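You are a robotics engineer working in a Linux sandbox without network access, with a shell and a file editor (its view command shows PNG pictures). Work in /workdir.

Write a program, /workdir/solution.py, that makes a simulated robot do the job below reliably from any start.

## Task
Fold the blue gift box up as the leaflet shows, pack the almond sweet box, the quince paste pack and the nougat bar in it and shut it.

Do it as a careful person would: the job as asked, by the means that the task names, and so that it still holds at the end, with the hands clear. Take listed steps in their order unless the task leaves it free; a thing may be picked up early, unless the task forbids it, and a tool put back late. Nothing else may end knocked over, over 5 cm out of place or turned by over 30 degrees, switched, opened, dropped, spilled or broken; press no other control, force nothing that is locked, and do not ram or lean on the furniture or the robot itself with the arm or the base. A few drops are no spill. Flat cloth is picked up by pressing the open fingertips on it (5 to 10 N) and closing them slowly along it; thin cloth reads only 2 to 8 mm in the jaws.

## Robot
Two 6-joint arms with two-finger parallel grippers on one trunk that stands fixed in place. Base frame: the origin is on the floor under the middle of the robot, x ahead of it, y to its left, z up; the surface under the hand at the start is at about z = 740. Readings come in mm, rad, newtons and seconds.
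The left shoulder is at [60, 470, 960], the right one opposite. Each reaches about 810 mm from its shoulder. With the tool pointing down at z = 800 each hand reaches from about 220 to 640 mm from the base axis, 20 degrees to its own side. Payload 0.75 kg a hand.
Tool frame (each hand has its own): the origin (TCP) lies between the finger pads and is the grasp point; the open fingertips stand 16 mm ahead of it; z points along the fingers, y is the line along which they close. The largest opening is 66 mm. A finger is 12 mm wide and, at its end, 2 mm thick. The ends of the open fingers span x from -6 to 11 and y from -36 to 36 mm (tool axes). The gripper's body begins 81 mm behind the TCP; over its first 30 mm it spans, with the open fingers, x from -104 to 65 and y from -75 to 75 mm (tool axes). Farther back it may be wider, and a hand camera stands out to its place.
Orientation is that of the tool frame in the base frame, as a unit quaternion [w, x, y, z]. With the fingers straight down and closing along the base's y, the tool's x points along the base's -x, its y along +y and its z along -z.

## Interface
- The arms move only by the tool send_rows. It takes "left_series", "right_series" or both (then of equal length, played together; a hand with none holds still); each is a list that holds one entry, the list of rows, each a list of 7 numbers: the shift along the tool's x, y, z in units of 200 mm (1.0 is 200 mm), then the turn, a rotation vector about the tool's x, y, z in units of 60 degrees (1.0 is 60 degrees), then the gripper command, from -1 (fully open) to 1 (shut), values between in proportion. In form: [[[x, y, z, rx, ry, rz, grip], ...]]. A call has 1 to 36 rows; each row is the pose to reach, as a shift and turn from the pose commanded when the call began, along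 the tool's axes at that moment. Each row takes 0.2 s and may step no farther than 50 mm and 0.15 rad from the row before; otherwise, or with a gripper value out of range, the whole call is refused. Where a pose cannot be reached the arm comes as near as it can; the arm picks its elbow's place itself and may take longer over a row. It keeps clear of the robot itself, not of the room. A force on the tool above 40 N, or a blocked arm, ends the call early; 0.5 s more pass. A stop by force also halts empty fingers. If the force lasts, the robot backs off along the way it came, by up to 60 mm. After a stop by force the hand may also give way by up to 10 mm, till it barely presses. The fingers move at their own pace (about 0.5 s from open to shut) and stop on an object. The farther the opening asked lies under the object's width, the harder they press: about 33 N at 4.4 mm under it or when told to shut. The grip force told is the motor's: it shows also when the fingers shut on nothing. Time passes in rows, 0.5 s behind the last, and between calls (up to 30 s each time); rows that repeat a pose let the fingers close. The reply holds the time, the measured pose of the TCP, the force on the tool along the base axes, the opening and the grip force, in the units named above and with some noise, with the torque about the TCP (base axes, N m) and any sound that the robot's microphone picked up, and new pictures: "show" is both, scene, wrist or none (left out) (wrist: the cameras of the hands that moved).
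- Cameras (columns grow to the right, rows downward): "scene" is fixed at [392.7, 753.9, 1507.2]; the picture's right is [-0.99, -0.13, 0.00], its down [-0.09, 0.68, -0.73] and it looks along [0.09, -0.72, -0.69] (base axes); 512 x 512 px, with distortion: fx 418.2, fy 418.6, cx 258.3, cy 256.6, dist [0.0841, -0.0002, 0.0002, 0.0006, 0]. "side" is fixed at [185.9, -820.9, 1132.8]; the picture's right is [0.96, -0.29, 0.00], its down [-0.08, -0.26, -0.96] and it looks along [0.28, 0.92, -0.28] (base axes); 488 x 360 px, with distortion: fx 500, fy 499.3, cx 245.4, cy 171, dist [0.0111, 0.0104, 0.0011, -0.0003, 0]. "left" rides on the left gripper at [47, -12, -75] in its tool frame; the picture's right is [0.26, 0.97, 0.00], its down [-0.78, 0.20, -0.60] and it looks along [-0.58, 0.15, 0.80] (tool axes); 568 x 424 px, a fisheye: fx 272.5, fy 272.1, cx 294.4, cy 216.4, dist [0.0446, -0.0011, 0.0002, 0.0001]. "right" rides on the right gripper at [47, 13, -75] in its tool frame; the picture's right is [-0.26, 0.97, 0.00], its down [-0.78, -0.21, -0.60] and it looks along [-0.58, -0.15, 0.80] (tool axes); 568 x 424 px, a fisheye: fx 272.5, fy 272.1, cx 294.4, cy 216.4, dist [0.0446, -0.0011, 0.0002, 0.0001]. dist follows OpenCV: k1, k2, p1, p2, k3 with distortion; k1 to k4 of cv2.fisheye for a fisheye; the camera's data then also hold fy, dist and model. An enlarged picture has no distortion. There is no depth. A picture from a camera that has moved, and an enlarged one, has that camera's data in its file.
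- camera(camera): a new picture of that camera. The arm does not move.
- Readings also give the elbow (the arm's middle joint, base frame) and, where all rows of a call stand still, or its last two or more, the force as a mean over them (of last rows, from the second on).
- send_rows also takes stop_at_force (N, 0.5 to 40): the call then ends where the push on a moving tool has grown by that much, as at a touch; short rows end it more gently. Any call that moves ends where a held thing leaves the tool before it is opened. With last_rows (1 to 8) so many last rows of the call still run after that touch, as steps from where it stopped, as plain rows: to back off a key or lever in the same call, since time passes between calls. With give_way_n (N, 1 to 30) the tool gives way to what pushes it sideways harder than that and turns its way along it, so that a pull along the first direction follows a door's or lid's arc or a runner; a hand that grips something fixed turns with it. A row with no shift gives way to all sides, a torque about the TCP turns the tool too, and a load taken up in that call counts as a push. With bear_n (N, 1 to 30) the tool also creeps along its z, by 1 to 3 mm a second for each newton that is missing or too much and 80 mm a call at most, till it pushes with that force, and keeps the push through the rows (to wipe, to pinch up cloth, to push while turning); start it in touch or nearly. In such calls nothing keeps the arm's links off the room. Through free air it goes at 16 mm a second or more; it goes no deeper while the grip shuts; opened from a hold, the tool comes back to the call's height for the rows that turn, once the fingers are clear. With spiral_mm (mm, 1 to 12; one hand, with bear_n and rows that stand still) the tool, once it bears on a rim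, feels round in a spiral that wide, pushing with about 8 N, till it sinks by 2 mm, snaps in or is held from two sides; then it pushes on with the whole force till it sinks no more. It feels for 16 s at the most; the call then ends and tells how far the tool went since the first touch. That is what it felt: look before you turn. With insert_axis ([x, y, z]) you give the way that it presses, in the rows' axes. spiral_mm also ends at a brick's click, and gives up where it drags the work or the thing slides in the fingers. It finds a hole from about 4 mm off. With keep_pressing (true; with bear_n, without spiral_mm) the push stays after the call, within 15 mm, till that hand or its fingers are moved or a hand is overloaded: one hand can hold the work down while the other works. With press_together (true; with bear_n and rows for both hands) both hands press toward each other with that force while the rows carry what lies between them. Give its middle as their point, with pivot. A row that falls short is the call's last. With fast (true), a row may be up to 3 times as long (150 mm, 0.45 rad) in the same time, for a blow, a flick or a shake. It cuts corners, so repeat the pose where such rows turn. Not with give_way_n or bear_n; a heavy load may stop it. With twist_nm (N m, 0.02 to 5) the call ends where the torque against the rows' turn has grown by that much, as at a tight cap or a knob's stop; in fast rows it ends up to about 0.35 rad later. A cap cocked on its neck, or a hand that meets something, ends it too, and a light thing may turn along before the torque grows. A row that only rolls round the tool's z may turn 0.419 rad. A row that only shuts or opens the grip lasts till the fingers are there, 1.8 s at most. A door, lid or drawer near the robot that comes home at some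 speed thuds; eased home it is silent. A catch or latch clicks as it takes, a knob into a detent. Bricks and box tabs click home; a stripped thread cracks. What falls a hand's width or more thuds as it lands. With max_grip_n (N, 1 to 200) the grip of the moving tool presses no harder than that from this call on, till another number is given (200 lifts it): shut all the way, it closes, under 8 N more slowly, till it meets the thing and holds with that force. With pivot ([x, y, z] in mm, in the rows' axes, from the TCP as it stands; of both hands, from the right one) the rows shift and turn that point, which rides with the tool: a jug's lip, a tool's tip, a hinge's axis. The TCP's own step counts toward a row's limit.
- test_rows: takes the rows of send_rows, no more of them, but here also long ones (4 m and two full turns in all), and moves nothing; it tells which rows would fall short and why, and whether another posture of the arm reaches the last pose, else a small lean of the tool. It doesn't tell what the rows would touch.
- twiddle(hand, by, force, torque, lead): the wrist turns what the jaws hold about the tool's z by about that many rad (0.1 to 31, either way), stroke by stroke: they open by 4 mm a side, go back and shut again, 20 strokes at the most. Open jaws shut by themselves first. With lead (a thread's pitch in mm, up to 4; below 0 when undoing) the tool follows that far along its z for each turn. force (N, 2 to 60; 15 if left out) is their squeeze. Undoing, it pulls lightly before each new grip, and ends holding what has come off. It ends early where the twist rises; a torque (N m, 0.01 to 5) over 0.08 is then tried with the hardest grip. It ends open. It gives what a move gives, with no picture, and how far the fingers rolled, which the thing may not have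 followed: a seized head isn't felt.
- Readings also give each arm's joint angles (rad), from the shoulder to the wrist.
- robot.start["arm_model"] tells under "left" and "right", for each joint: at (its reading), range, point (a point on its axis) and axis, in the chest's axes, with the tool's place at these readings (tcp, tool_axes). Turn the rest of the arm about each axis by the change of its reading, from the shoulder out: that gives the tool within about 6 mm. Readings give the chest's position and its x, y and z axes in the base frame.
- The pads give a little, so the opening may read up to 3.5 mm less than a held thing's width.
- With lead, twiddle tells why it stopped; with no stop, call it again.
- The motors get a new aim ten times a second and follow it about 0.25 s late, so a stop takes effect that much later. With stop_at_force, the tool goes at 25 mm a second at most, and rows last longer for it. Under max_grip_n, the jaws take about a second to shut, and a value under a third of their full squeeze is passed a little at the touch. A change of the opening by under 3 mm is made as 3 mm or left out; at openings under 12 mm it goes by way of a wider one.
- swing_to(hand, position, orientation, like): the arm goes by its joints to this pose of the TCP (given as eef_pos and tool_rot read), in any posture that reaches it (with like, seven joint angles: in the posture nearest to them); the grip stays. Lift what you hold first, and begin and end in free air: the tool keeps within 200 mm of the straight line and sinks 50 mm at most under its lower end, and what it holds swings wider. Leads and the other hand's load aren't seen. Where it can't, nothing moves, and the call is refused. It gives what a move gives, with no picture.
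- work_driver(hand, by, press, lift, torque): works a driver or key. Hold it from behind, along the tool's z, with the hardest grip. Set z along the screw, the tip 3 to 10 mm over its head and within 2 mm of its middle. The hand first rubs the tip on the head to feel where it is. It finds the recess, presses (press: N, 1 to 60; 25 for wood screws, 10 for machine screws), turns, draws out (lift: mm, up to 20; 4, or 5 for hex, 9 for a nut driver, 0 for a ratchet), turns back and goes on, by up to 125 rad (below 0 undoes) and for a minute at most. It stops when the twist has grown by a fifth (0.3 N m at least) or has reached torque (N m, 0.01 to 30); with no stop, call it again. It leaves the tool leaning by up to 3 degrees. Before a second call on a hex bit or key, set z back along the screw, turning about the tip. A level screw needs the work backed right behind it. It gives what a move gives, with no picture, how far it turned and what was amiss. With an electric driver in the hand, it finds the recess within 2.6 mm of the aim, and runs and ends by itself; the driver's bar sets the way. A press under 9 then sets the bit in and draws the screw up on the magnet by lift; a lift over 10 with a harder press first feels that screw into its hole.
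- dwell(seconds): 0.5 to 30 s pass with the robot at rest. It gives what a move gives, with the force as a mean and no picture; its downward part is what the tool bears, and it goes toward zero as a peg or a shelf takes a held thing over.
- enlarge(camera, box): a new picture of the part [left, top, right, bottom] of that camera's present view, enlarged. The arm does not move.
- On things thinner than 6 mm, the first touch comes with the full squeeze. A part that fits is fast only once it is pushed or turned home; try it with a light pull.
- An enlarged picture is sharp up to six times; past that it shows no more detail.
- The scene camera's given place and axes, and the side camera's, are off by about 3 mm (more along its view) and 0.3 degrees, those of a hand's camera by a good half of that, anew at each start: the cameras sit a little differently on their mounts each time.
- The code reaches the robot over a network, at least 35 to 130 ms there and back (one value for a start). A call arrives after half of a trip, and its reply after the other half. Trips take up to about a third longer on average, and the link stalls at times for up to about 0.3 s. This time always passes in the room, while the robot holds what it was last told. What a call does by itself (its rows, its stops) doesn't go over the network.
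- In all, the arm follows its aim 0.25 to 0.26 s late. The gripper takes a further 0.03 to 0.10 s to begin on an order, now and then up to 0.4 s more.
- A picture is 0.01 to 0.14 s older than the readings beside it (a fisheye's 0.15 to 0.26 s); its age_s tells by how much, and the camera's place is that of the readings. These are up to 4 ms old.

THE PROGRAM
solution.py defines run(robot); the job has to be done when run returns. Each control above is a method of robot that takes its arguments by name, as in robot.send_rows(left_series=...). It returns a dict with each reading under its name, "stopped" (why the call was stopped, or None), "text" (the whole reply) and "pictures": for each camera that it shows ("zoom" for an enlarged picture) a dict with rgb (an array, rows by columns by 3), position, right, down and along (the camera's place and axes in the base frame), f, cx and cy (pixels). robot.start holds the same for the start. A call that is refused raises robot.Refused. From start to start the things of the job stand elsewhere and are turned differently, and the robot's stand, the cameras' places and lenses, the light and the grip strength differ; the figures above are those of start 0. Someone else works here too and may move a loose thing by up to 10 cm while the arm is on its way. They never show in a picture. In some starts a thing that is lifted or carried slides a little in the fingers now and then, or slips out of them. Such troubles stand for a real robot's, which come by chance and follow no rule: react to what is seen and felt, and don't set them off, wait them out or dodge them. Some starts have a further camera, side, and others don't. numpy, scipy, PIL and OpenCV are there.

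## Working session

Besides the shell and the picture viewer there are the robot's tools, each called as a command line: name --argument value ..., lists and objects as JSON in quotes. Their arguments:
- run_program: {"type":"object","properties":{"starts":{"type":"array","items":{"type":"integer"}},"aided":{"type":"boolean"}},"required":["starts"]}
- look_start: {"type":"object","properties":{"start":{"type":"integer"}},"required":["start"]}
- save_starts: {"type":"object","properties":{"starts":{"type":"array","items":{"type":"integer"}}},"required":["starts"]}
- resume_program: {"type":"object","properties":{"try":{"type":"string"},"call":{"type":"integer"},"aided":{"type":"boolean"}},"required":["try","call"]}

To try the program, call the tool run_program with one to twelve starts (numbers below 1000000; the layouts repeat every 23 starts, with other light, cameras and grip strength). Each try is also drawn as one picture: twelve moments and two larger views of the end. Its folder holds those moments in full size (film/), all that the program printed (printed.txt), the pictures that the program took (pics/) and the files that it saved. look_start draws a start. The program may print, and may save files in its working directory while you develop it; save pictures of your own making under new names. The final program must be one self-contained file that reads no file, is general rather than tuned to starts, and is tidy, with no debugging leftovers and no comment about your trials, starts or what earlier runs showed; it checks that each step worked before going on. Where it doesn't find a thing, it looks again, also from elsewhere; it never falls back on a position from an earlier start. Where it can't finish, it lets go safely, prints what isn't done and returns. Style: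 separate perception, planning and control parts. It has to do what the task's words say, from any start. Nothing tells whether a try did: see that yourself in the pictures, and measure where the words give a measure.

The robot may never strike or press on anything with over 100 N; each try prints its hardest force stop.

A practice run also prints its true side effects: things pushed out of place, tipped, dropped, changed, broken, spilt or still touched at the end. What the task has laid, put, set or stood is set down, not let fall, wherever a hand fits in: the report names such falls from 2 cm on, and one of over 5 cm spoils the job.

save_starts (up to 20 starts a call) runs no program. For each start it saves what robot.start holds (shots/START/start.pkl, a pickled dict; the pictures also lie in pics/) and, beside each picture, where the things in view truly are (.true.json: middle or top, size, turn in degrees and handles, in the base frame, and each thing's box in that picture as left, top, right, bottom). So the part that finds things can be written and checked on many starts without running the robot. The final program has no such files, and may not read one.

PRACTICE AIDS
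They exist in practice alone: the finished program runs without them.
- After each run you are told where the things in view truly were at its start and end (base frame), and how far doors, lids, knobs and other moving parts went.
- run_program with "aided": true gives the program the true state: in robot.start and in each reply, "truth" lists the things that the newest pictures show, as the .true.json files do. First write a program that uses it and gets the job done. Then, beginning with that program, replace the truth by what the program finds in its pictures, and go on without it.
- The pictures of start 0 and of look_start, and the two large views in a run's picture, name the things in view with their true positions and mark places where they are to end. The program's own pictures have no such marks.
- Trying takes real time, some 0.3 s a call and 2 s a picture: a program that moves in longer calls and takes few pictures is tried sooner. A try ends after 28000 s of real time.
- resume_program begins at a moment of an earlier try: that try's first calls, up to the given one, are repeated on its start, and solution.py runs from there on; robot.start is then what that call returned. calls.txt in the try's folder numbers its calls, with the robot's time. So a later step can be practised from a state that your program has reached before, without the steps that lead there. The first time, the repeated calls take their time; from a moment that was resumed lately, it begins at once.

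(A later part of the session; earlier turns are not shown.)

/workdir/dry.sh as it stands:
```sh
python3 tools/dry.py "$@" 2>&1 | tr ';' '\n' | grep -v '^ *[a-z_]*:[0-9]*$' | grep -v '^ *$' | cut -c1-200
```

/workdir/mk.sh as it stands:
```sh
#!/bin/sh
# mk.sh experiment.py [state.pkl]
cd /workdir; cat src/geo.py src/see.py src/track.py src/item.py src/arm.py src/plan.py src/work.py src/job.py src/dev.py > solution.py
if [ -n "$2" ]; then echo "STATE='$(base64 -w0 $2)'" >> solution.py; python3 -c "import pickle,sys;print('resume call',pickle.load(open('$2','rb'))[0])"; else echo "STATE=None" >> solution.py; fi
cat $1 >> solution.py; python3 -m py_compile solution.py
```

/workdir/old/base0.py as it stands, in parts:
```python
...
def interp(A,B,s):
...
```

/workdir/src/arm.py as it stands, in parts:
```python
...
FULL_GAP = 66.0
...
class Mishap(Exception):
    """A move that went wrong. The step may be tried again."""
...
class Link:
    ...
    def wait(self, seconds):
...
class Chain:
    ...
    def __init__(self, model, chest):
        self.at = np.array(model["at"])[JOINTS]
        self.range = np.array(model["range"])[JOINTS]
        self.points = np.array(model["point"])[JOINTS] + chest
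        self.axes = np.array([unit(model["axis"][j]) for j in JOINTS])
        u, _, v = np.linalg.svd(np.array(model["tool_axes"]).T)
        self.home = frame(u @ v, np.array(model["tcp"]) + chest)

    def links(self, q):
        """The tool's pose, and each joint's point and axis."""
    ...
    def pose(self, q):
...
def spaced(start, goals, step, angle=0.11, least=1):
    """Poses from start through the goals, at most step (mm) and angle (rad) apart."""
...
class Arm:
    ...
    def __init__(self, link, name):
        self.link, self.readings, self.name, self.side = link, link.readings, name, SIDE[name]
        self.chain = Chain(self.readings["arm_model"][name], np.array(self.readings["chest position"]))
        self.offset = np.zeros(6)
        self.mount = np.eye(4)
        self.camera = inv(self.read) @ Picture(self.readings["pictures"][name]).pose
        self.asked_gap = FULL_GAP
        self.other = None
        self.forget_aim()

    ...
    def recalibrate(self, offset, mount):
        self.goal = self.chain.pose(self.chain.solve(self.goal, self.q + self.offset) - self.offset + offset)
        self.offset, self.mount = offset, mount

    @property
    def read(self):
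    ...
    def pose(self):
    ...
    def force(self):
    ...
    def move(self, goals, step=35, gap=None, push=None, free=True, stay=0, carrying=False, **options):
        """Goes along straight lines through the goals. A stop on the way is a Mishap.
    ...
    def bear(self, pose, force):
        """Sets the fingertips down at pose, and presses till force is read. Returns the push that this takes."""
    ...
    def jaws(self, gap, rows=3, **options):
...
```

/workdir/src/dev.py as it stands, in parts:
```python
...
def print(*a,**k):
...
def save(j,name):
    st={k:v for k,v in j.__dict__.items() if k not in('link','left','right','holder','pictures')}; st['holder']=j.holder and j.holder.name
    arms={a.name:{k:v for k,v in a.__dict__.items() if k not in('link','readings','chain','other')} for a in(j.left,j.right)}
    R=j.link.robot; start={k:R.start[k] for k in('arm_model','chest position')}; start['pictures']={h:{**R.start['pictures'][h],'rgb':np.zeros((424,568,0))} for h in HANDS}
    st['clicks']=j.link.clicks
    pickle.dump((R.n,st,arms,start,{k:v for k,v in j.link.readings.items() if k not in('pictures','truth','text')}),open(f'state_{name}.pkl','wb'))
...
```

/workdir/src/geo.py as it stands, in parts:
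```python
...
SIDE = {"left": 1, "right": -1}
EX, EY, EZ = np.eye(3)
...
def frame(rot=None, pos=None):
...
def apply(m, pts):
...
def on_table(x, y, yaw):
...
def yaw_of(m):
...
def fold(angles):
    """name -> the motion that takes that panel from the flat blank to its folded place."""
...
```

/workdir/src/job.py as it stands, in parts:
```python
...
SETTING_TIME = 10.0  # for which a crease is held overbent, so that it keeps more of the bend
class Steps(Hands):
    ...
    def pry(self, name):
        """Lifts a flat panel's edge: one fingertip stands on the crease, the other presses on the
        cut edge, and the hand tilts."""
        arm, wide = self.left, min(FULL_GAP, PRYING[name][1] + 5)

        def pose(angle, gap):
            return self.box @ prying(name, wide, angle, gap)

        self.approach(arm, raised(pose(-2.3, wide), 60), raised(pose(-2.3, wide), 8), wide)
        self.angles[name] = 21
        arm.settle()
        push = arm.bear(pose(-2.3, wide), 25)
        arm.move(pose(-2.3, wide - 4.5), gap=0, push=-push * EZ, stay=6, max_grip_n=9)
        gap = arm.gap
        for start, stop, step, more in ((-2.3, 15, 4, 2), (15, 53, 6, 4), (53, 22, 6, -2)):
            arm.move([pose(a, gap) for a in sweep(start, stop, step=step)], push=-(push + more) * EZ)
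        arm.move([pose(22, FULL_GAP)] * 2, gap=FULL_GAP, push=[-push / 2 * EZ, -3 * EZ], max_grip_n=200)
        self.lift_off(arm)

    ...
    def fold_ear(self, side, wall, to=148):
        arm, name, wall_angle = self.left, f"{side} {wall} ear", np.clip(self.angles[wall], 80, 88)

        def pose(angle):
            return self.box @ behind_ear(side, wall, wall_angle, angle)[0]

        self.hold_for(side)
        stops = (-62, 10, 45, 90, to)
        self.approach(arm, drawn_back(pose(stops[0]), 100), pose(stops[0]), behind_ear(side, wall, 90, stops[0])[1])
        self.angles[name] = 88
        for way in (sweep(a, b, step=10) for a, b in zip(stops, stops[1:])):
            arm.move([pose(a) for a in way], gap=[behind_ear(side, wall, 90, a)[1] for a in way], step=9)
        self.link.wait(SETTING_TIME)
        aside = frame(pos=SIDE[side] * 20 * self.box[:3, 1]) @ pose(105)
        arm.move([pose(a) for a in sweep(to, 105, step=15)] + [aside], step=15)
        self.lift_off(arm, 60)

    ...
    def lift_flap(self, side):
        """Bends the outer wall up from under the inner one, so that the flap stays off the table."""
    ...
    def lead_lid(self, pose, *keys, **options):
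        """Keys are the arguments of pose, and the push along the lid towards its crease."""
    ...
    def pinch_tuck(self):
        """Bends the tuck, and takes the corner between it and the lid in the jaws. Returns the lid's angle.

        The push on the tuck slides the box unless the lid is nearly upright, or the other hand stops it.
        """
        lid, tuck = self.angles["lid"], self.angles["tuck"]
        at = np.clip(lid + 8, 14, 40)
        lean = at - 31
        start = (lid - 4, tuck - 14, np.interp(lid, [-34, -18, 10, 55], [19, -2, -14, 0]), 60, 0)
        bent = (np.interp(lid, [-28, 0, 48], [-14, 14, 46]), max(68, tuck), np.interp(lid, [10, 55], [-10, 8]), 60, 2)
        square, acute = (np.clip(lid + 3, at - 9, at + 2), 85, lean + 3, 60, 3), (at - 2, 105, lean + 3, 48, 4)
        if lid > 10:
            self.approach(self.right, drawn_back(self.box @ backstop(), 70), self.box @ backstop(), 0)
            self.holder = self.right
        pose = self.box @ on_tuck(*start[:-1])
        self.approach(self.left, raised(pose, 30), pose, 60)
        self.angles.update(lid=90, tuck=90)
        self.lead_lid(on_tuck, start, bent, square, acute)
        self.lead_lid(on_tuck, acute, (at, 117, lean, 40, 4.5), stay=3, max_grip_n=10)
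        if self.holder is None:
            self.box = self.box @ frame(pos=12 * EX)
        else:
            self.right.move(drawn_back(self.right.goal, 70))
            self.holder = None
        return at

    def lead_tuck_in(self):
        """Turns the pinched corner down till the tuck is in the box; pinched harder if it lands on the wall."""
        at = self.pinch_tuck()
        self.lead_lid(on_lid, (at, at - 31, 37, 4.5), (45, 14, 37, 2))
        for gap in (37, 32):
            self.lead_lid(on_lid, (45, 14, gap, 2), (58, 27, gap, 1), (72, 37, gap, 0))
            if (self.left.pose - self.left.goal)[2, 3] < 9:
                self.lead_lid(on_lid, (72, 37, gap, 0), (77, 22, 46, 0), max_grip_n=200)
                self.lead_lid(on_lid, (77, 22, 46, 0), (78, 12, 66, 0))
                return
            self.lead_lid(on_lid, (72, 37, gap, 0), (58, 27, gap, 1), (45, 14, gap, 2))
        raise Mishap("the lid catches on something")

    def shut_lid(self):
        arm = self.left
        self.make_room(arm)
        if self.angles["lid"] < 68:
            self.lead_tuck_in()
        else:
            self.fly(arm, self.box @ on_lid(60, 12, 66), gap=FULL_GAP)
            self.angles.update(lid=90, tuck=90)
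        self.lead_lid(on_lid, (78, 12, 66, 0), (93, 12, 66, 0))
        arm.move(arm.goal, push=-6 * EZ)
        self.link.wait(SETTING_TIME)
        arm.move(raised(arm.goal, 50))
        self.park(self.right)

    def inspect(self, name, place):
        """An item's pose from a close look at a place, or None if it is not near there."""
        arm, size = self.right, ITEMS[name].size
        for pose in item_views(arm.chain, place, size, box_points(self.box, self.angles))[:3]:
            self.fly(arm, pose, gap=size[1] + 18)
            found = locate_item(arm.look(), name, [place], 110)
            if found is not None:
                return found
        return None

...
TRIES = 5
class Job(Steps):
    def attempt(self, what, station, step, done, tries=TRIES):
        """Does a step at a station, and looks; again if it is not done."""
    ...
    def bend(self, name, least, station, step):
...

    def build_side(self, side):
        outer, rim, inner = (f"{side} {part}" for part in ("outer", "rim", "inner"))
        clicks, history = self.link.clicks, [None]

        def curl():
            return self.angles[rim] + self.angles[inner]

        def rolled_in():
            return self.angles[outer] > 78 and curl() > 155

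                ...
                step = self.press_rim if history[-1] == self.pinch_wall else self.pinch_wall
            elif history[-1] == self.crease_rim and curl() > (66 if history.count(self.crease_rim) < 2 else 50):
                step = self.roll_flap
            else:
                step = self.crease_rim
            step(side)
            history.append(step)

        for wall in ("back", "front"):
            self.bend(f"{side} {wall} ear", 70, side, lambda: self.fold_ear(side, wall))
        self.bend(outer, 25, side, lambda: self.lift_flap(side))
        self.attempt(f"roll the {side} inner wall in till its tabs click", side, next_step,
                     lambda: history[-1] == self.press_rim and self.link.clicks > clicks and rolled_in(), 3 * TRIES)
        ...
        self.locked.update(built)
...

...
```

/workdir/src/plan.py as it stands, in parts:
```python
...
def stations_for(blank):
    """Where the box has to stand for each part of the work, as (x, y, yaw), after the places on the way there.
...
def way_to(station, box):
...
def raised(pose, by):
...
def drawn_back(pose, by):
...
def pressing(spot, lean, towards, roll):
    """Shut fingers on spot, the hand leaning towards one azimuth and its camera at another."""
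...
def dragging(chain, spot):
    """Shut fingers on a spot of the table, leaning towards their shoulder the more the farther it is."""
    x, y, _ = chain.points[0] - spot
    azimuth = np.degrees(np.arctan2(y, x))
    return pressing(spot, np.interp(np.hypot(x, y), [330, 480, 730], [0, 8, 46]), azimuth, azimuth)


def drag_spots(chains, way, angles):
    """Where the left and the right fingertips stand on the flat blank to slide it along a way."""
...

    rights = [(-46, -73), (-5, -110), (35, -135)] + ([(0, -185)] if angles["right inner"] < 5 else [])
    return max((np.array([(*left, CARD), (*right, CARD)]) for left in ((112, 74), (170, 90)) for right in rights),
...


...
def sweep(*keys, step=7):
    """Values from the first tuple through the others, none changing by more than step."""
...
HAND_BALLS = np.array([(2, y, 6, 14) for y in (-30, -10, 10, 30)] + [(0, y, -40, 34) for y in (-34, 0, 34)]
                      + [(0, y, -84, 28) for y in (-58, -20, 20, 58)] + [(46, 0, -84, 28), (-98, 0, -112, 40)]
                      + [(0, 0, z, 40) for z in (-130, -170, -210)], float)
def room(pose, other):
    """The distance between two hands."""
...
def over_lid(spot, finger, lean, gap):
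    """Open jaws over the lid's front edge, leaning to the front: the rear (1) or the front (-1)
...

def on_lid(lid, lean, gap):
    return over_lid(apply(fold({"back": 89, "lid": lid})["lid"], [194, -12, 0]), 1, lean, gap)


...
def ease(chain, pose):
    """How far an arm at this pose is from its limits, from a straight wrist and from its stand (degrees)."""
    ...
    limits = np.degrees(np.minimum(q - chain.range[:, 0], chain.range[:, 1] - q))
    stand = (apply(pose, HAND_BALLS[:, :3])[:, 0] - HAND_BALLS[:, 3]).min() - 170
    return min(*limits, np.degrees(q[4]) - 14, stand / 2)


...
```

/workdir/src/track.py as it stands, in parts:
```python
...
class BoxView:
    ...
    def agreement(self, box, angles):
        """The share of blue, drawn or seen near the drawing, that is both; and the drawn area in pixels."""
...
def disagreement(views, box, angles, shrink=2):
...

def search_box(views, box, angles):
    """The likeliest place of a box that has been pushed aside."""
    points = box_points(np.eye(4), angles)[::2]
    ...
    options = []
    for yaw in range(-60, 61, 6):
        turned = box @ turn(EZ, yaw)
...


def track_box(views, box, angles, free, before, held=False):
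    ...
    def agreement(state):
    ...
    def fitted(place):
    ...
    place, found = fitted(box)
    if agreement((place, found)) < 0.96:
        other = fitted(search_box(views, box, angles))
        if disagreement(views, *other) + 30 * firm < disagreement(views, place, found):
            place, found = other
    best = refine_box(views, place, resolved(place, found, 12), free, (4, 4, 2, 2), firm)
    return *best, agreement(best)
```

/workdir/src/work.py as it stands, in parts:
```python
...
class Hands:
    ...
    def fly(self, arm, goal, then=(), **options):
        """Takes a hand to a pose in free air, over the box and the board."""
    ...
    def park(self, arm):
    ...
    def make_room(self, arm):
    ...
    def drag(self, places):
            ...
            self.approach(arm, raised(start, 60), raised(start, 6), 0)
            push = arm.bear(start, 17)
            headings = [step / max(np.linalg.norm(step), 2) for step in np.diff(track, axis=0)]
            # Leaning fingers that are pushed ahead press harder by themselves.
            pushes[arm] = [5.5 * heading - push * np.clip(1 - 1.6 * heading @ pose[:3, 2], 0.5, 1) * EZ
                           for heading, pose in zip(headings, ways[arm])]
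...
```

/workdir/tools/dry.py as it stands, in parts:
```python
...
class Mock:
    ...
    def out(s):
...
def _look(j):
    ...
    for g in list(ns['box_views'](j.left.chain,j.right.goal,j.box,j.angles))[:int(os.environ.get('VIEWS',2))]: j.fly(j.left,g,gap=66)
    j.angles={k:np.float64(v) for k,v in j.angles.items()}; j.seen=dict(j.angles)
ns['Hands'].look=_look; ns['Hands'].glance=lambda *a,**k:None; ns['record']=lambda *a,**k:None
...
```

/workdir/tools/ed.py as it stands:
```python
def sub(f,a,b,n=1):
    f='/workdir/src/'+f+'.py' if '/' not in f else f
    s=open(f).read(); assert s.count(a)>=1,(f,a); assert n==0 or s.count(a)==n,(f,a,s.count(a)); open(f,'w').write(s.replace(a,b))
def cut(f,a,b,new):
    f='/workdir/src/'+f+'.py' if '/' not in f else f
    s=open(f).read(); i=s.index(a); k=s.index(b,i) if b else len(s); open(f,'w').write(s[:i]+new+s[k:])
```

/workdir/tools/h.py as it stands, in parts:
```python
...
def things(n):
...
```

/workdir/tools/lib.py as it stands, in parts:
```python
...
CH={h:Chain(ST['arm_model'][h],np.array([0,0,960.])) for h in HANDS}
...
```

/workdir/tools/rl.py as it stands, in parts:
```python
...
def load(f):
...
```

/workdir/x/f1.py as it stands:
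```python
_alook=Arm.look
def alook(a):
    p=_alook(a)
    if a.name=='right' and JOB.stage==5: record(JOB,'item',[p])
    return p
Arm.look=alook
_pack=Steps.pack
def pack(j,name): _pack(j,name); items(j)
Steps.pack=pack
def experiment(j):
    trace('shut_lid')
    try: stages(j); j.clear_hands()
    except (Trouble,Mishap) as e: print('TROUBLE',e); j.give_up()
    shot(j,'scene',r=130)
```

```bash
cd /workdir; cp -r src /workdir/src_074; grep -h "lead_tuck_in:5" runs/07*/trace.txt | cut -c1-110
cat > /tmp/ed1.py <<'E'
exec(open('/workdir/tools/ed.py').read())
# 1 ears
sub('job','''        aside = frame(pos=SIDE[side] * 20 * self.box[:3, 1]) @ pose(105)
        arm.move([pose(a) for a in sweep(to, 105, step=15)] + [aside], step=15)
''','''        # Kept low, the thick part of the finger would drag the other ear open.
        rise = 28 if side == "left" and min(self.angles[f"left {end} ear"] for end in ("front", "back")) > 45 else 0
        way = [raised(pose(a), rise) for a in sweep(to, 105, step=15)]
        way = [raised(pose(to - 4), rise * 0.8), *way, frame(pos=SIDE[side] * 20 * self.box[:3, 1]) @ way[-1]]
        arm.move(way, step=15)
''')
sub('job','''        for wall in ("back", "front"):
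            self.bend(f"{side} {wall} ear", 70, side, lambda: self.fold_ear(side, wall))
        self.bend(outer, 25, side, lambda: self.lift_flap(side))
''','''        self.start_side(side)
''')
sub('job','''    def build_side(self, side):
''','''    def start_side(self, side):
        """Folds both ears in, and lifts the flap past them. An ear that stands open is in the flap's way."""
        history = [None]

        def next_step():
            ears = {wall: self.angles[f"{side} {wall} ear"] for wall in ("back", "front")}
            wanting = [wall for wall in ears if ears[wall] < (76 if history.count(wall) < 2 else 66)]
            if history[-1] == "flap" and not wanting and min(ears.values()) < 82:
                wanting = [min(ears, key=ears.get)]
            if wanting:
                self.fold_ear(side, wanting[0])
            else:
                self.lift_flap(side)
            history.append(wanting[0] if wanting else "flap")

        self.attempt(f"fold the {side} ears and outer wall", side, next_step,
                     lambda: "flap" in history and self.angles[f"{side} outer"] > 25, 3 * TRIES)

    def build_side(self, side):
''')
# 2 pry
sub('job','''        gap = arm.gap
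        for start, stop, step, more in ((-2.3, 15, 4, 2),''','''        tilt = -2.3
        while arm.gap > wide - 3.5 and tilt < 0.5:  # The outer finger sticks on the table.
            tilt += 0.7
            arm.move(pose(tilt, wide - 4.5), push=-push * EZ, stay=4)
        gap = arm.gap
        for start, stop, step, more in ((tilt, 15, 4, 2),''')
# 3 drag
sub('arm','''        self.home = frame(u @ v, np.array(model["tcp"]) + chest)
''','''        self.home = frame(u @ v, np.array(model["tcp"]) + chest)
        self.offset = np.zeros(6)  # the true joint angles less those that are read
''')
sub('arm','''        self.offset = np.zeros(6)
        self.mount''','''        self.mount''')
sub('arm','''        self.offset, self.mount = offset, mount
''','''        self.chain.offset, self.mount = offset, mount

    @property
    def offset(self):
        return self.chain.offset
''')
sub('plan','''    stand = (apply(pose, HAND_BALLS''','''    stand = (apply(chain.pose(q - chain.offset), HAND_BALLS''')
sub('plan','''    """Shut fingers on a spot of the table, leaning towards their shoulder the more the farther it is."""''',
'''    """Shut fingers on a spot of the table, leaning towards their shoulder the more the farther it is.

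    Near the robot's stand, the hand turns its narrow side to it.
    """''')
sub('plan','''    return pressing(spot, np.interp(np.hypot(x, y), [330, 480, 730], [0, 8, 46]), azimuth, azimuth)''',
'''    return pressing(spot, np.interp(np.hypot(x, y), [330, 480, 730], [0, 8, 46]), azimuth,
                    azimuth + np.sign(azimuth) * np.interp(spot[0], [290, 350], [40, 0]))''')
sub('plan','''    rights = [(-46, -73), (-5, -110), (35, -135)] + (''','''    rights = [(-46, -73), (-30, -74), (-15, -74), (-5, -110), (35, -135)] + (''')
sub('work','''            push = arm.bear(start, 17)
''','''            push = arm.bear(start, 17)
            if arm.force[2] < 9:
                raise Mishap(f"the {arm.name} hand does not bear on the blank")
''')
sub('track','''def search_box(views, box, angles):
    """The likeliest place of a box that has been pushed aside."""''','''def search_box(views, box, angles, span):
    """The likeliest place of a box that has been pushed aside, and turned by up to span degrees."""''')
sub('track','range(-60, 61, 6)','range(-span, span + 1, 6)')
sub('track','''    if agreement((place, found)) < 0.96:
        other = fitted(search_box(views, box, angles))
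        if disagreement(views, *other) + 30 * firm < disagreement(views, place, found):
            place, found = other
''','''    for enough, span in ((0.96, 60), (0.86 if firm < 1 else 0.7, 180)):
        if agreement((place, found)) < enough:
            other = fitted(search_box(views, box, angles, span))
            if disagreement(views, *other) + 30 * firm < disagreement(views, place, found):
                place, found = other
''')
# 4 shut
sub('plan','''def on_lid(lid, lean, gap):
    return over_lid(apply(fold({"back": 89, "lid": lid})["lid"], [194, -12, 0]), 1, lean, gap)''',
'''def on_lid(lid, lean, behind, gap):
    return over_lid(apply(fold({"back": 89, "lid": lid})["lid"], [194, -12, 0]) + behind * EX, 1, lean, gap)''')
sub('job','''        """Bends the tuck, and takes the corner between it and the lid in the jaws. Returns the lid's angle.

        The push on the tuck slides the box unless the lid is nearly upright, or the other hand stops it.
        """''','''        """Bends the tuck, and takes the corner between it and the lid in the jaws.

        The push on the tuck slides the box unless the lid is nearly upright, or the other hand stops it.
        Returns the lid's angle, and how far back the box may have slid.
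        """''')
cut('job','''        if self.holder is None:
            self.box = self.box @ frame(pos=12 * EX)''','''    def inspect(''','''        if self.holder is None:
            return at, 12
        self.right.move(drawn_back(self.right.goal, 70))
        self.holder = None
        return at, 0

    def lead_tuck_in(self):
        """Turns the pinched corner down till the tuck is in the box; pinched harder if it lands on the wall."""
        at, slid = self.pinch_tuck()
        self.lead_lid(on_lid, (at, at - 31, slid, 37, 4.5), (45, 14, slid, 37, 2))
        for gap in (37, 32):
            way = [(45, 14, slid, gap, 2), (58, 27, slid, gap, 1), (72, 37, slid, gap, 0)]
            self.lead_lid(on_lid, *way)
            if (self.left.pose - self.left.goal)[2, 3] < 9:
                if self.left.squeeze < 0.6:
                    raise Mishap("the tuck flap has slipped out of the jaws")
                self.lead_lid(on_lid, way[-1], (77, 22, slid, 46, 0), max_grip_n=200)
                self.lead_lid(on_lid, (77, 22, slid, 46, 0), (78, 12, slid, 66, 0), (78, 8, 0, 66, 0))
                return
            self.lead_lid(on_lid, *way[::-1])
        raise Mishap("the lid catches on something")

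    def shut_lid(self):
        arm = self.left
        self.make_room(arm)
        if self.angles["lid"] < 68:
            self.lead_tuck_in()
        else:
            self.fly(arm, self.box @ on_lid(60, 8, 0, 66), gap=FULL_GAP)
            self.angles.update(lid=90, tuck=90)
        self.lead_lid(on_lid, (78, 8, 0, 66, 0), (93, 3, 0, 66, 0))
        arm.move(arm.goal, push=-6 * EZ)
        self.link.wait(SETTING_TIME)
        arm.move(raised(arm.goal, 50))
        self.park(self.right)

''')
E
python3 /tmp/ed1.py; grep -n "offset" src/see.py src/geo.py src/item.py | head; sh mk.sh x/f1.py; (time BOARD=-60 sh dry.sh | tail -40)
```

```text
#764 lead_tuck_in:5 l [-23 -11  84] e [4 1 4] F [1 0 6] g38/2.9 dB [-14   5   0]  lid=60 tuck=140
#810 lead_tuck_in:5 l [-23 -11  84] e [3 1 4] F [ 0 -1  5] g38/2.6 dB [-14   0   0]  back=91 lid=61 tuck=138
#706 lead_tuck_in:5 l [-24 -11  83] e [3 1 4] F [0 0 7] g38/3.2 dB [-17   0   0]  lid=56 tuck=142
#737 lead_tuck_in:5 l [-25 -10  80] e [2 2 0] F [1 0 4] g36/1.6 dB [13 -3 -1]  lid=71 tuck=108
#737 lead_tuck_in:5 l [-23 -11  82] e [4 1 3] F [-2  0  6] g38/3.0 dB [-15   1   0]  lid=59 tuck=140
#795 lead_tuck_in:5 l [-25 -11  82] e [2 1 2] F [-1  1  6] g37/3.1 dB [-13   3   1]  lid=60 tuck=136
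#730 lead_tuck_in:5 l [-26 -13  82] e [ 1 -1  3] F [-1  0  6] g36/3.3 dB [-7  2  2]  lid=65
#727 lead_tuck_in:5 l [-25 -13  81] e [ 2 -1  2] F [-1  0  6] g36/2.4 dB [-13   4   0]  lid=64
src/see.py:157:    """Fits the arms' joint offsets and camera mounts to views (picture, the blank as seen, weight).
== 0 t=5
Trying to fold the panel 'left inner': the left hand does not bear on the blank
Trying to fold the panel 'left inner': the left hand does not bear on the blank
Trying to fold the panel 'left inner': the left hand does not bear on the blank
Trying to fold the panel 'left inner': the left hand does not bear on the blank
Trying to fold the panel 'left inner': the left hand does not bear on the blank
TROUBLE could not fold the panel 'left inner'
time 95.00000000000057
real	0m4.965s
user	0m4.988s
sys	0m0.100s
```

```bash
cd /workdir; grep -n "force" tools/dry.py | head; cat tools/srch.py | head -20
cat > /tmp/dr.py <<'E'
exec(open('/workdir/tools/h.py').read())
import pickle
offs={}
for d in sorted(glob.glob('/workdir/runs/07[134]_start*')):
    fs=sorted(glob.glob(d+'/state_*.pkl'))
    if fs:
        n,st,arms,start,rd=pickle.load(open(fs[0],'rb')); offs[d[-11:]]=arms['left']['offset'],arms['right']['offset']
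print(len(offs))
def merit(chains,way,spots):
    poses=[[dragging(c,s) for c,s in zip(chains,apply(p,spots))] for p in way[::2]+way[-1:]]
    return [round(min(ease(chains[0],p[0]) for p in poses),1),round(min(ease(chains[1],p[1]) for p in poses),1),round(min(room(*p) for p in poses))]
k20=[k for k in offs if k.endswith('start20')][-1]
for n in range(23):
    t=things(n)['blue gift box']; B=on_table(t['centre'][0],t['centre'][1],t['yaw']+90); S=stations_for(B); out=[]
    for off in ((np.zeros(6),)*2,offs[k20]):
        CH['left'].offset,CH['right'].offset=off; ch=(CH['left'],CH['right']); b=B
        for stn,ang in(('flaps',0),('ends',21)):
            way=[b]+spaced(b,way_to(S[stn],b),12,.08); sp=drag_spots(ch,way,{'right inner':ang}); out.append((sp[1,:2].astype(int).tolist(),merit(ch,way,sp))); b=way[-1]
    print(n,B[:2,3].round(),round(yaw_of(B)),*out)
E
timeout 500 python3 /tmp/dr.py 2>&1 | sed 's/np.float64//g'
```

```text
20:            o[h+'_joint angles']=np.insert(s.q[h],2,0); o[h+'_finger_gap']=s.gap[h]; o[h+'_wrist_force']=[0,0,0]; o[h+'_grasp_force']=0
exec(open('/workdir/tools/lib.py').read())
from scipy.spatial import cKDTree
import itertools
def _fill(o,d=5):
    g=np.stack(np.meshgrid(np.arange(o[:,0].min(),o[:,0].max()+1,d),np.arange(o[:,1].min(),o[:,1].max()+1,d)),-1).reshape(-1,2)
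    e=np.array([p for p,_ in edge_points(o,4)]+list(o)); P=np.vstack([g[poly_d(o,g)==0],e]); return np.c_[P,np.full(len(P),1.5)]
FILL={n:_fill(p[3]) for n,p in PANELS.items()}
def cloud(states,skip=()):
    out=[]; global CLOUDN; CLOUDN=[]
    for a in states:
        F=fold(a); N=[n for n in PANELS if np.abs(F[n]-np.eye(4)).max()>1e-6 and n not in skip]
        out+=[apply(F[n],FILL[n]) for n in N]; CLOUDN+=sum([[short(n)]*len(FILL[n]) for n in N],[])
    return cKDTree(np.vstack(out))
_PC={}
def body(hand,gap):
    if (hand,gap) not in _PC:
        p=parts(gap,hand); p={k:v[::2] for k,v in p.items()}; _PC[hand,gap]=(np.vstack(list(p.values())),np.concatenate([[k]*len(v) for k,v in p.items()]))
    return _PC[hand,gap]
def hands_tree(L): return cKDTree(np.vstack([apply(P,body(h,g)[0]) for h,P,g in L]))
def score(hand,P,gap,B,tree=None,others=None,tipfree=0,reach=590):
28
0 [377. 130.] 0 ([0, -185], [(24.1), (21.4), 97]) ([-46, -73], [(18.3), (9.1), 66]) ([0, -185], [(24.1), (21.4), 97]) ([-46, -73], [(18.3), (9.1), 66])
1 [344. 244.] 10 ([0, -185], [(21.8), (13.5), 133]) ([-46, -73], [(15.9), (5.2), 81]) ([0, -185], [(21.8), (13.5), 133]) ([-46, -73], [(15.9), (5.2), 81])
2 [387. 148.] -36 ([0, -185], [(18.2), (17.7), 82]) ([-46, -73], [(18.3), (9.0), 67]) ([0, -185], [(18.2), (13.7), 82]) ([-46, -73], [(18.3), (9.0), 67])
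3 [328. 274.] 20 ([0, -185], [(19.6), (10.4), 133]) ([-46, -73], [(15.9), (5.2), 81]) ([0, -185], [(19.6), (10.4), 133]) ([-46, -73], [(15.9), (5.2), 81])
4 [343. 133.] -37 ([35, -135], [(15.2), (17.7), 59]) ([-46, -73], [(18.8), (9.7), 56]) ([35, -135], [(15.2), (17.7), 59]) ([-46, -73], [(18.8), (9.6), 56])
5 [415. 146.] 13 ([0, -185], [(23.8), (16.0), 114]) ([-46, -73], [(16.9), (7.0), 76]) ([0, -185], [(23.8), (16.0), 114]) ([-46, -73], [(16.9), (7.0), 76])
6 [430. 238.] 13 ([0, -185], [(22.5), (9.8), 133]) ([-46, -73], [(15.9), (5.2), 81]) ([0, -185], [(22.5), (9.8), 133]) ([-46, -73], [(15.9), (5.2), 81])
7 [398. 234.] 11 ([0, -185], [(22.5), (11.6), 133]) ([-46, -73], [(15.9), (5.2), 81]) ([0, -185], [(22.5), (11.6), 133]) ([-46, -73], [(15.9), (5.2), 81])
8 [290. 206.] 19 ([0, -185], [(19.2), (14.4), 129]) ([-46, -73], [(15.9), (5.2), 81]) ([0, -185], [(19.2), (14.4), 129]) ([-46, -73], [(15.9), (5.2), 81])
9 [333.  51.] 24 ([0, -185], [(25.0), (23.9), 86]) ([-46, -73], [(19.1), (10.3), 51]) ([0, -185], [(25.0), (21.1), 86]) ([-30, -74], [(19.1), (9.5), 46])
10 [304. 183.] 23 ([0, -185], [(19.8), (16.2), 123]) ([-46, -73], [(16.0), (5.2), 81]) ([0, -185], [(19.8), (16.2), 123]) ([-46, -73], [(16.0), (5.2), 81])
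11 [317. 205.] -15 ([0, -185], [(22.5), (13.0), 113]) ([-46, -73], [(15.9), (5.2), 81]) ([35, -135], [(22.5), (9.8), 74]) ([-46, -73], [(15.9), (5.2), 81])
12 [402. 135.] 19 ([0, -185], [(24.6), (16.1), 106]) ([-46, -73], [(17.9), (8.8), 70]) ([0, -185], [(24.6), (16.1), 106]) ([-46, -73], [(17.9), (8.8), 70])
13 [296.  82.] -15 ([35, -135], [(20.1), (18.8), 70]) ([-46, -73], [(19.1), (10.3), 51]) ([35, -135], [(20.1), (18.8), 70]) ([-30, -74], [(19.1), (9.5), 46])
14 [313.  25.] -7 ([0, -185], [(21.1), (20.8), 103]) ([-46, -73], [(19.1), (10.3), 51]) ([0, -185], [(21.1), (20.8), 103]) ([-30, -74], [(19.1), (9.5), 46])
15 [306. 134.] -10 ([0, -185], [(24.6), (16.3), 107]) ([-46, -73], [(17.8), (8.7), 71]) ([35, -135], [(24.6), (14.9), 60]) ([-46, -73], [(17.8), (8.7), 71])
16 [373. 126.] 31 ([0, -185], [(23.3), (15.2), 101]) ([-46, -73], [(18.6), (9.5), 59]) ([0, -185], [(23.3), (15.2), 101]) ([-46, -73], [(18.6), (9.5), 59])
17 [379. 237.] 10 ([0, -185], [(22.5), (12.4), 133]) ([-46, -73], [(15.9), (5.2), 81]) ([0, -185], [(22.5), (12.4), 133]) ([-46, -73], [(15.9), (5.2), 81])
18 [346. 144.] 3 ([0, -185], [(24.1), (19.5), 101]) ([-46, -73], [(17.3), (7.6), 74]) ([0, -185], [(24.1), (19.5), 101]) ([-46, -73], [(17.3), (7.6), 74])
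19 [354. 156.] 7 ([0, -185], [(23.4), (18.0), 112]) ([-46, -73], [(16.3), (5.5), 80]) ([0, -185], [(23.4), (18.0), 112]) ([-46, -73], [(16.3), (5.5), 80])
20 [385.  37.] 64 ([-46, -73], [(20.6), (14.2), 92]) ([-46, -73], [(19.1), (10.3), 51]) ([-30, -74], [(20.6), (14.2), 83]) ([-30, -74], [(19.1), (9.5), 46])
21 [316. 220.] -32 ([35, -135], [(22.5), (9.8), 64]) ([-46, -73], [(15.9), (5.2), 81]) ([35, -135], [(22.5), (7.9), 64]) ([-46, -73], [(15.9), (5.2), 81])
22 [345. 209.] 37 ([0, -185], [(19.5), (10.2), 133]) ([-46, -73], [(15.9), (5.2), 81]) ([0, -185], [(19.5), (10.2), 133]) ([-46, -73], [(15.9), (5.2), 81])
```

```bash
cd /workdir; sed -i "s/o\[h+'_wrist_force'\]=\[0,0,0\]; o\[h+'_grasp_force'\]=0/o[h+'_wrist_force']=[0,0,17]; o[h+'_grasp_force']=3/" tools/dry.py; sed -i 's/(-30, -74), (-15, -74), /(-30, -74), /' src/plan.py; sed -i "s/arms={a.name:{k:v for k,v in a.__dict__.items() if k not in('link','readings','chain','other')} for/arms={a.name:{'offset':a.offset,**{k:v for k,v in a.__dict__.items() if k not in('link','readings','chain','other')}} for/" src/dev.py; sh mk.sh x/f1.py; (time BOARD=-60 sh dry.sh | tail -70)
```

```text
== 0 t=5
   DRY ['drag:7', 'bring:15'] right f+/board 0 | right f-/board 0
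   DRY ['bear:3', 'drag:8'] right f+/board 1 | right f-/board 0
   DRY ['bear:5', 'drag:8'] right f+/board 0 | right f-/board 0
   DRY ['move_together:12', 'drag:18'] right f+/board 7 | right f-/board 0
   DRY ['pry:19', '<lambda>:0'] left rail/table -3
   DRY ['pry:19', '<lambda>:0'] left rail/table 8
   DRY ['bear:3', 'pry:11'] left f-/board 2
   DRY ['pry:19', '<lambda>:0'] left rail/table -7
   DRY ['pry:19', '<lambda>:0'] left rail/table 11
   DRY ['pry:19', '<lambda>:0'] left rail/table -6
   DRY ['pry:19', '<lambda>:0'] left rail/table 10
   DRY ['pry:19', '<lambda>:0'] left rail/table -3
   DRY ['pry:19', '<lambda>:0'] left rail/table 9
== 1 t=160
   DRY ['through:2', 'raise_front:17'] right f+/other rail 23
   DRY ['through:3', 'raise_back:22'] left rail/tuck 5 | left cam/tuck 6
   DRY ['through:3', 'raise_back:24'] left rail/tuck 1 | left cam/tuck 4
== 2 t=270
   DRY ['slide:4', 'bring:17'] left hous/RW 5 | left hous/tuck 1 | left rail/lid 1 | left hous/lid 1 | left wrist/lid 6
   DRY ['fold_ear:8', 'next_step:6'] left hous/RW 4
   DRY ['fold_ear:11', 'next_step:6'] left cam/RI 10
   DRY ['fold_ear:17', 'next_step:6'] left hous/RFE 7
   DRY ['fold_ear:11', 'next_step:6'] left rail/RW 7
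   DRY ['fold_ear:17', 'next_step:6'] left rail/RW 7
   pinch 2
   down [-10.8 -83.2  11.9] [ 0  0 17] 2 3
   pinch 2
   down [-11.2 -83.2  12.1] [ 0  0 17] 2 3
== 3 t=475
   DRY ['fold_ear:8', 'next_step:6'] left cam/LI 4 | left hous/LW 1
   DRY ['fold_ear:11', 'next_step:6'] left rail/LW 8
   DRY ['fold_ear:17', 'next_step:6'] left rail/LW 10
   DRY ['crease_rim:16', 'next_step:9'] left hous/other rail 21
   DRY ['straddle:2', 'roll_flap:5'] left rail/other cam 14 | left rail/other f+ 17 | left rail/other f- 23
   DRY ['straddle:2', 'roll_flap:7'] left rail/other cam 19 | left rail/other f+ 15 | left rail/other f- 21
   DRY ['straddle:2', 'draw_tabs_in:4'] left rail/other f+ 17 | left rail/other f- 23
   pinch 2
   DRY ['draw_tabs_in:10', 'roll_flap:8'] left rail/other f+ 21
   down [11.3 81.5  9.9] [ 0  0 17] 2 3
   DRY ['pinch_wall:3', 'next_step:9'] left rail/other cam 21
   DRY ['straddle:2', 'pinch_wall:4'] left rail/other f+ 15 | left rail/other f- 24
   DRY ['straddle:2', 'draw_tabs_in:4'] left rail/other f+ 18 | left rail/other f- 22
   pinch 2
   DRY ['draw_tabs_in:10', 'pinch_wall:5'] left rail/other f+ 21
   down [11.5 81.4 10. ] [ 0  0 17] 2 3
== 4 t=692
   DRY ['slide:4', 'bring:9'] right hous/RW 8
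   far a 0.90
   DRY ['pick:4', 'pack:2'] right f+/board 6 | right f-/board 5
   DRY ['pick:13', 'pack:2'] right f+/board 0 | right f-/board 0
   DRY ['jaws:2', 'pick:15'] right f+/board 0 | right f-/board 0
   far q 0.90
   DRY ['pick:13', 'pack:2'] right f+/board 0 | right f-/board 0
   DRY ['settle:3', 'pick:14'] right f+/board 0 | right f-/board 0
   DRY ['settle:3', 'pick:14'] right f+/board 0 | right f-/board 0
   DRY ['jaws:2', 'pick:15'] right f+/board 0 | right f-/board 0
   DRY ['put_in:9', 'pack:4'] right rail/front 7
   DRY ['settle:3', 'put_in:10'] right rail/front 6
   far n 0.90
   DRY ['pick:13', 'pack:2'] right f+/board 0 | right f-/board 0
   DRY ['jaws:2', 'pick:15'] right f+/board 0 | right f-/board 0
== 5 t=837
   DRY ['start_wing:6', 'wing:4'] left cam/other cam 18
== 6 t=1011
== 7 t=1052
time 1055.0000000000803
real	1m2.047s
user	1m0.592s
sys	0m0.218s
```

run_program --starts '[11,13,22,20,2,18,19,21,23,24,31,28]' --aided true

```text
start 11: the program ran to its end; ended at 1750 s after 825 calls; force stops 0; side effects: none; picture: runs/075_start11/film.png
truly, at the start (base frame, mm): blue gift box middle [317.0, 205.0, 741.0], turned -105.0 degrees; almond sweet box middle [373.0, -206.0, 761.0], turned 111.0 degrees; blue gift box inside top [321.0, 204.0, 743.0], turned -105.0 degrees; quince paste pack middle [456.0, -180.0, 761.0], turned 102.0 degrees; nougat bar middle [532.0, -155.0, 762.0], turned 112.0 degrees; blue gift box back wall middle [402.0, 182.0, 741.0], turned to -0.0 degrees (shut 90.0, open 0.0); sweets board middle [451.0, -181.0, 746.0], turned 108.0 degrees; blue gift box left back ear middle [430.0, 288.0, 741.0], turned to 0.0 degrees (shut 90.0, open 0.0); blue gift box left outer wall middle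 [349.0, 321.0, 741.0], turned to -0.0 degrees (shut 90.0, open 0.0); blue gift box lid middle [485.0, 159.0, 741.0], turned to -0.0 degrees (shut 90.0, open 0.0); blue gift box front wall middle [232.0, 228.0, 741.0], turned to -0.0 degrees (shut 90.0, open 0.0); blue gift box right back ear middle [371.0, 76.0, 741.0], turned to 0.0 degrees (shut 90.0, open 0.0); blue gift box right outer wall middle [285.0, 89.0, 741.0], turned to -0.0 degrees (shut 90.0, open 0.0); blue gift box left wall top middle [358.0, 354.0, 741.0], turned to 0.0 degrees (shut 90.0, open 0.0); blue gift box left lid wing middle [512.0, 255.0, 741.0], turned to 0.0 degrees (shut 90.0, open 0.0); blue gift box left front ear middle [262.0, 334.0, 741.0], turned to -0.0 degrees (shut 90.0, open 0.0)
truly, at the end (base frame, mm): blue gift box middle [324.0, 110.0, 741.0], turned -102.0 degrees; almond sweet box middle [319.0, 70.0, 752.0], turned -12.0 degrees; blue gift box inside top [328.0, 109.0, 743.0], turned -102.0 degrees; quince paste pack middle [342.0, 154.0, 752.0], turned -12.0 degrees; nougat bar middle [328.0, 114.0, 753.0], turned -12.0 degrees; blue gift box left wall top middle [342.0, 194.0, 804.0], turned to 93.2 degrees (shut 90.0, open 0.0); blue gift box left front ear middle [311.0, 200.0, 772.0], turned to 89.5 degrees (shut 90.0, open 0.0); blue gift box left outer wall middle [343.0, 197.0, 773.0], turned to 89.6 degrees (shut 90.0, open 0.0); blue gift box left lid wing middle [341.0, 183.0, 779.0], turned to 95.2 degrees (shut 90.0, open 0.0); blue gift box left inner wall middle [341.0, 190.0, 773.0], turned to 86.2 degrees (shut 90.0, open 0.0); blue gift box left back ear middle [372.0, 187.0, 771.0], turned to 89.5 degrees (shut 90.0, open 0.0); blue gift box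 lid middle [325.0, 110.0, 802.0], turned to 91.2 degrees (shut 90.0, open 0.0); blue gift box front wall middle [269.0, 122.0, 773.0], turned to 89.3 degrees (shut 90.0, open 0.0); blue gift box tuck flap middle [272.0, 122.0, 772.0], turned to 88.4 degrees (shut 90.0, open 0.0); sweets board middle [451.0, -181.0, 746.0], turned 108.0 degrees; blue gift box back wall middle [379.0, 99.0, 773.0], turned to 91.1 degrees (shut 90.0, open 0.0)
truly, parts that move: blue gift box back wall turns from 90 (shut) to 0 (open) degrees: -0 at the start, -0.1 to 161.6 on the way, 91.1 at the end; blue gift box left back ear turns from 90 (shut) to 0 (open) degrees: 0 at the start, -75.6 to 140.2 on the way, 89.5 at the end; blue gift box left outer wall turns from 90 (shut) to 0 (open) degrees: -0 at the start, -0.1 to 90.4 on the way, 89.6 at the end; blue gift box lid turns from 90 (shut) to 0 (open) degrees: -0 at the start, -57.9 to 91.4 on the way, 91.2 at the end; blue gift box front wall turns from 90 (shut) to 0 (open) degrees: -0 at the start, -0 to 158.5 on the way, 89.3 at the end; blue gift box right back ear turns from 90 (shut) to 0 (open) degrees: 0 at the start, -75.6 to 149.7 on the way, 89.5 at the end; blue gift box right outer wall turns from 90 (shut) to 0 (open) degrees: -0 at the start, -0.1 to 92.1 on the way, 89.6 at the end; blue gift box left wall top turns from 90 (shut) to 0 (open) degrees: 0 at the start, -1.3 to 98.8 on the way, 93.2 at the end
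stage 8 ["Trying to fold the panel 'front': the right hand does not bear on the blank", "Trying to fold the panel 'front': the right hand does not bear on the blank"]

start 13: the program ran to its end; ended at 1803 s after 804 calls; force stops 0; side effects: none; picture: runs/075_start13/film.png
truly, at the start (base frame, mm): blue gift box middle [296.0, 82.0, 741.0], turned -105.0 degrees; almond sweet box middle [484.0, -257.0, 761.0], turned -54.0 degrees; blue gift box inside top [300.0, 81.0, 743.0], turned -105.0 degrees; quince paste pack middle [411.0, -304.0, 761.0], turned -63.0 degrees; nougat bar middle [344.0, -348.0, 762.0], turned -53.0 degrees; blue gift box back wall middle [382.0, 59.0, 741.0], turned to -0.0 degrees (shut 90.0, open 0.0); blue gift box right back ear middle [351.0, -47.0, 741.0], turned to 0.0 degrees (shut 90.0, open 0.0); blue gift box lid middle [465.0, 36.0, 741.0], turned to -0.0 degrees (shut 90.0, open 0.0); blue gift box left back ear middle [409.0, 165.0, 741.0], turned to 0.0 degrees (shut 90.0, open 0.0); blue gift box right outer wall middle [265.0, -33.0, 741.0], turned to -0.0 degrees (shut 90.0, open 0.0); blue gift box left outer wall middle [328.0, 198.0, 741.0], turned to -0.0 degrees (shut 90.0, open 0.0); blue gift box front wall middle [212.0, 105.0, 741.0], turned to 0.0 degrees (shut 90.0, open 0.0); blue gift box right lid wing middle [439.0, -61.0, 741.0], turned to 0.0 degrees (shut 90.0, open 0.0); blue gift box left lid wing middle [492.0, 133.0, 741.0], turned to 0.0 degrees (shut 90.0, open 0.0); blue gift box right wall top middle [256.0, -67.0, 741.0], turned to 0.0 degrees (shut 90.0, open 0.0); sweets board middle [415.0, -302.0, 746.0], turned -57.0 degrees
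truly, at the end (base frame, mm): blue gift box middle [337.0, 104.0, 741.0], turned -101.0 degrees; almond sweet box middle [335.0, 64.0, 752.0], turned -10.0 degrees; blue gift box inside top [341.0, 103.0, 743.0], turned -101.0 degrees; quince paste pack middle [348.0, 145.0, 752.0], turned -11.0 degrees; nougat bar middle [341.0, 105.0, 753.0], turned -11.0 degrees; blue gift box left wall top middle [354.0, 187.0, 804.0], turned to 93.2 degrees (shut 90.0, open 0.0); sweets board middle [415.0, -302.0, 746.0], turned -57.0 degrees; blue gift box left front ear middle [322.0, 193.0, 772.0], turned to 89.5 degrees (shut 90.0, open 0.0); blue gift box left outer wall middle [354.0, 191.0, 773.0], turned to 89.6 degrees (shut 90.0, open 0.0); blue gift box left lid wing middle [353.0, 179.0, 779.0], turned to 91.5 degrees (shut 90.0, open 0.0); blue gift box left inner wall middle [353.0, 184.0, 773.0], turned to 86.2 degrees (shut 90.0, open 0.0); blue gift box left back ear middle [384.0, 181.0, 771.0], turned to 89.5 degrees (shut 90.0, open 0.0); blue gift box lid middle [337.0, 104.0, 802.0], turned to 91.2 degrees (shut 90.0, open 0.0); blue gift box front wall middle [281.0, 115.0, 773.0], turned to 89.3 degrees (shut 90.0, open 0.0); blue gift box tuck flap middle [284.0, 114.0, 772.0], turned to 88.4 degrees (shut 90.0, open 0.0); blue gift box back wall middle [392.0, 93.0, 773.0], turned to 91.1 degrees (shut 90.0, open 0.0)
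truly, parts that move: blue gift box back wall turns from 90 (shut) to 0 (open) degrees: -0 at the start, -0.1 to 161.7 on the way, 91.1 at the end; blue gift box right back ear turns from 90 (shut) to 0 (open) degrees: 0 at the start, -76.1 to 148.5 on the way, 89.5 at the end; blue gift box lid turns from 90 (shut) to 0 (open) degrees: -0 at the start, -58.4 to 91.5 on the way, 91.2 at the end; blue gift box left back ear turns from 90 (shut) to 0 (open) degrees: 0 at the start, -76.1 to 142.1 on the way, 89.5 at the end; blue gift box right outer wall turns from 90 (shut) to 0 (open) degrees: -0 at the start, -0.1 to 90.3 on the way, 89.6 at the end; blue gift box left outer wall turns from 90 (shut) to 0 (open) degrees: -0 at the start, -0.1 to 90.4 on the way, 89.6 at the end; blue gift box front wall turns from 90 (shut) to 0 (open) degrees: 0 at the start, 0 to 155.8 on the way, 89.3 at the end; blue gift box right lid wing turns from 90 (shut) to 0 (open) degrees: 0 at the start, -0.3 to 158.5 on the way, 94.4 at the end
stage 8 []

start 22: the program ran to its end; ended at 1616 s after 744 calls; force stops 0; side effects: none; picture: runs/075_start22/film.png
truly, at the start (base frame, mm): blue gift box middle [345.0, 209.0, 741.0], turned -53.0 degrees; almond sweet box middle [324.0, -103.0, 761.0], turned 75.0 degrees; blue gift box inside top [348.0, 211.0, 743.0], turned -53.0 degrees; quince paste pack middle [406.0, -130.0, 761.0], turned 66.0 degrees; nougat bar middle [482.0, -155.0, 762.0], turned 76.0 degrees; blue gift box back wall middle [415.0, 262.0, 741.0], turned to -0.0 degrees (shut 90.0, open 0.0); blue gift box front wall middle [275.0, 156.0, 741.0], turned to 0.0 degrees (shut 90.0, open 0.0); blue gift box right outer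 wall middle [417.0, 113.0, 741.0], turned to -0.0 degrees (shut 90.0, open 0.0); blue gift box left outer wall middle [272.0, 305.0, 741.0], turned to -0.0 degrees (shut 90.0, open 0.0); blue gift box right back ear middle [480.0, 174.0, 741.0], turned to 0.0 degrees (shut 90.0, open 0.0); blue gift box left back ear middle [347.0, 349.0, 741.0], turned to 0.0 degrees (shut 90.0, open 0.0); blue gift box right front ear middle [342.0, 69.0, 741.0], turned to -0.0 degrees (shut 90.0, open 0.0); blue gift box right wall top middle [438.0, 86.0, 741.0], turned to 0.0 degrees (shut 90.0, open 0.0); blue gift box lid middle [484.0, 314.0, 741.0], turned to -0.0 degrees (shut 90.0, open 0.0); blue gift box left front ear middle [209.0, 244.0, 741.0], turned to -0.0 degrees (shut 90.0, open 0.0); blue gift box left wall top middle [251.0, 332.0, 741.0], turned to 0.0 degrees (shut 90.0, open 0.0)
truly, at the end (base frame, mm): blue gift box middle [335.0, 108.0, 741.0], turned -104.0 degrees; almond sweet box middle [330.0, 70.0, 752.0], turned 166.0 degrees; blue gift box inside top [339.0, 107.0, 743.0], turned -104.0 degrees; quince paste pack middle [350.0, 149.0, 752.0], turned -14.0 degrees; nougat bar middle [339.0, 112.0, 753.0], turned -14.0 degrees; blue gift box left wall top middle [355.0, 191.0, 804.0], turned to 92.7 degrees (shut 90.0, open 0.0); blue gift box left front ear middle [324.0, 198.0, 772.0], turned to 89.5 degrees (shut 90.0, open 0.0); blue gift box left outer wall middle [356.0, 194.0, 773.0], turned to 89.6 degrees (shut 90.0, open 0.0); blue gift box left lid wing middle [354.0, 181.0, 779.0], turned to 94.4 degrees (shut 90.0, open 0.0); blue gift box left inner wall middle [354.0, 187.0, 773.0], turned to 86.6 degrees (shut 90.0, open 0.0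); blue gift box left back ear middle [385.0, 183.0, 771.0], turned to 89.5 degrees (shut 90.0, open 0.0); blue gift box lid middle [335.0, 108.0, 802.0], turned to 91.2 degrees (shut 90.0, open 0.0); blue gift box front wall middle [280.0, 121.0, 773.0], turned to 89.3 degrees (shut 90.0, open 0.0); blue gift box tuck flap middle [283.0, 121.0, 772.0], turned to 88.4 degrees (shut 90.0, open 0.0); blue gift box back wall middle [389.0, 95.0, 773.0], turned to 91.1 degrees (shut 90.0, open 0.0); sweets board middle [401.0, -128.0, 746.0], turned 72.0 degrees
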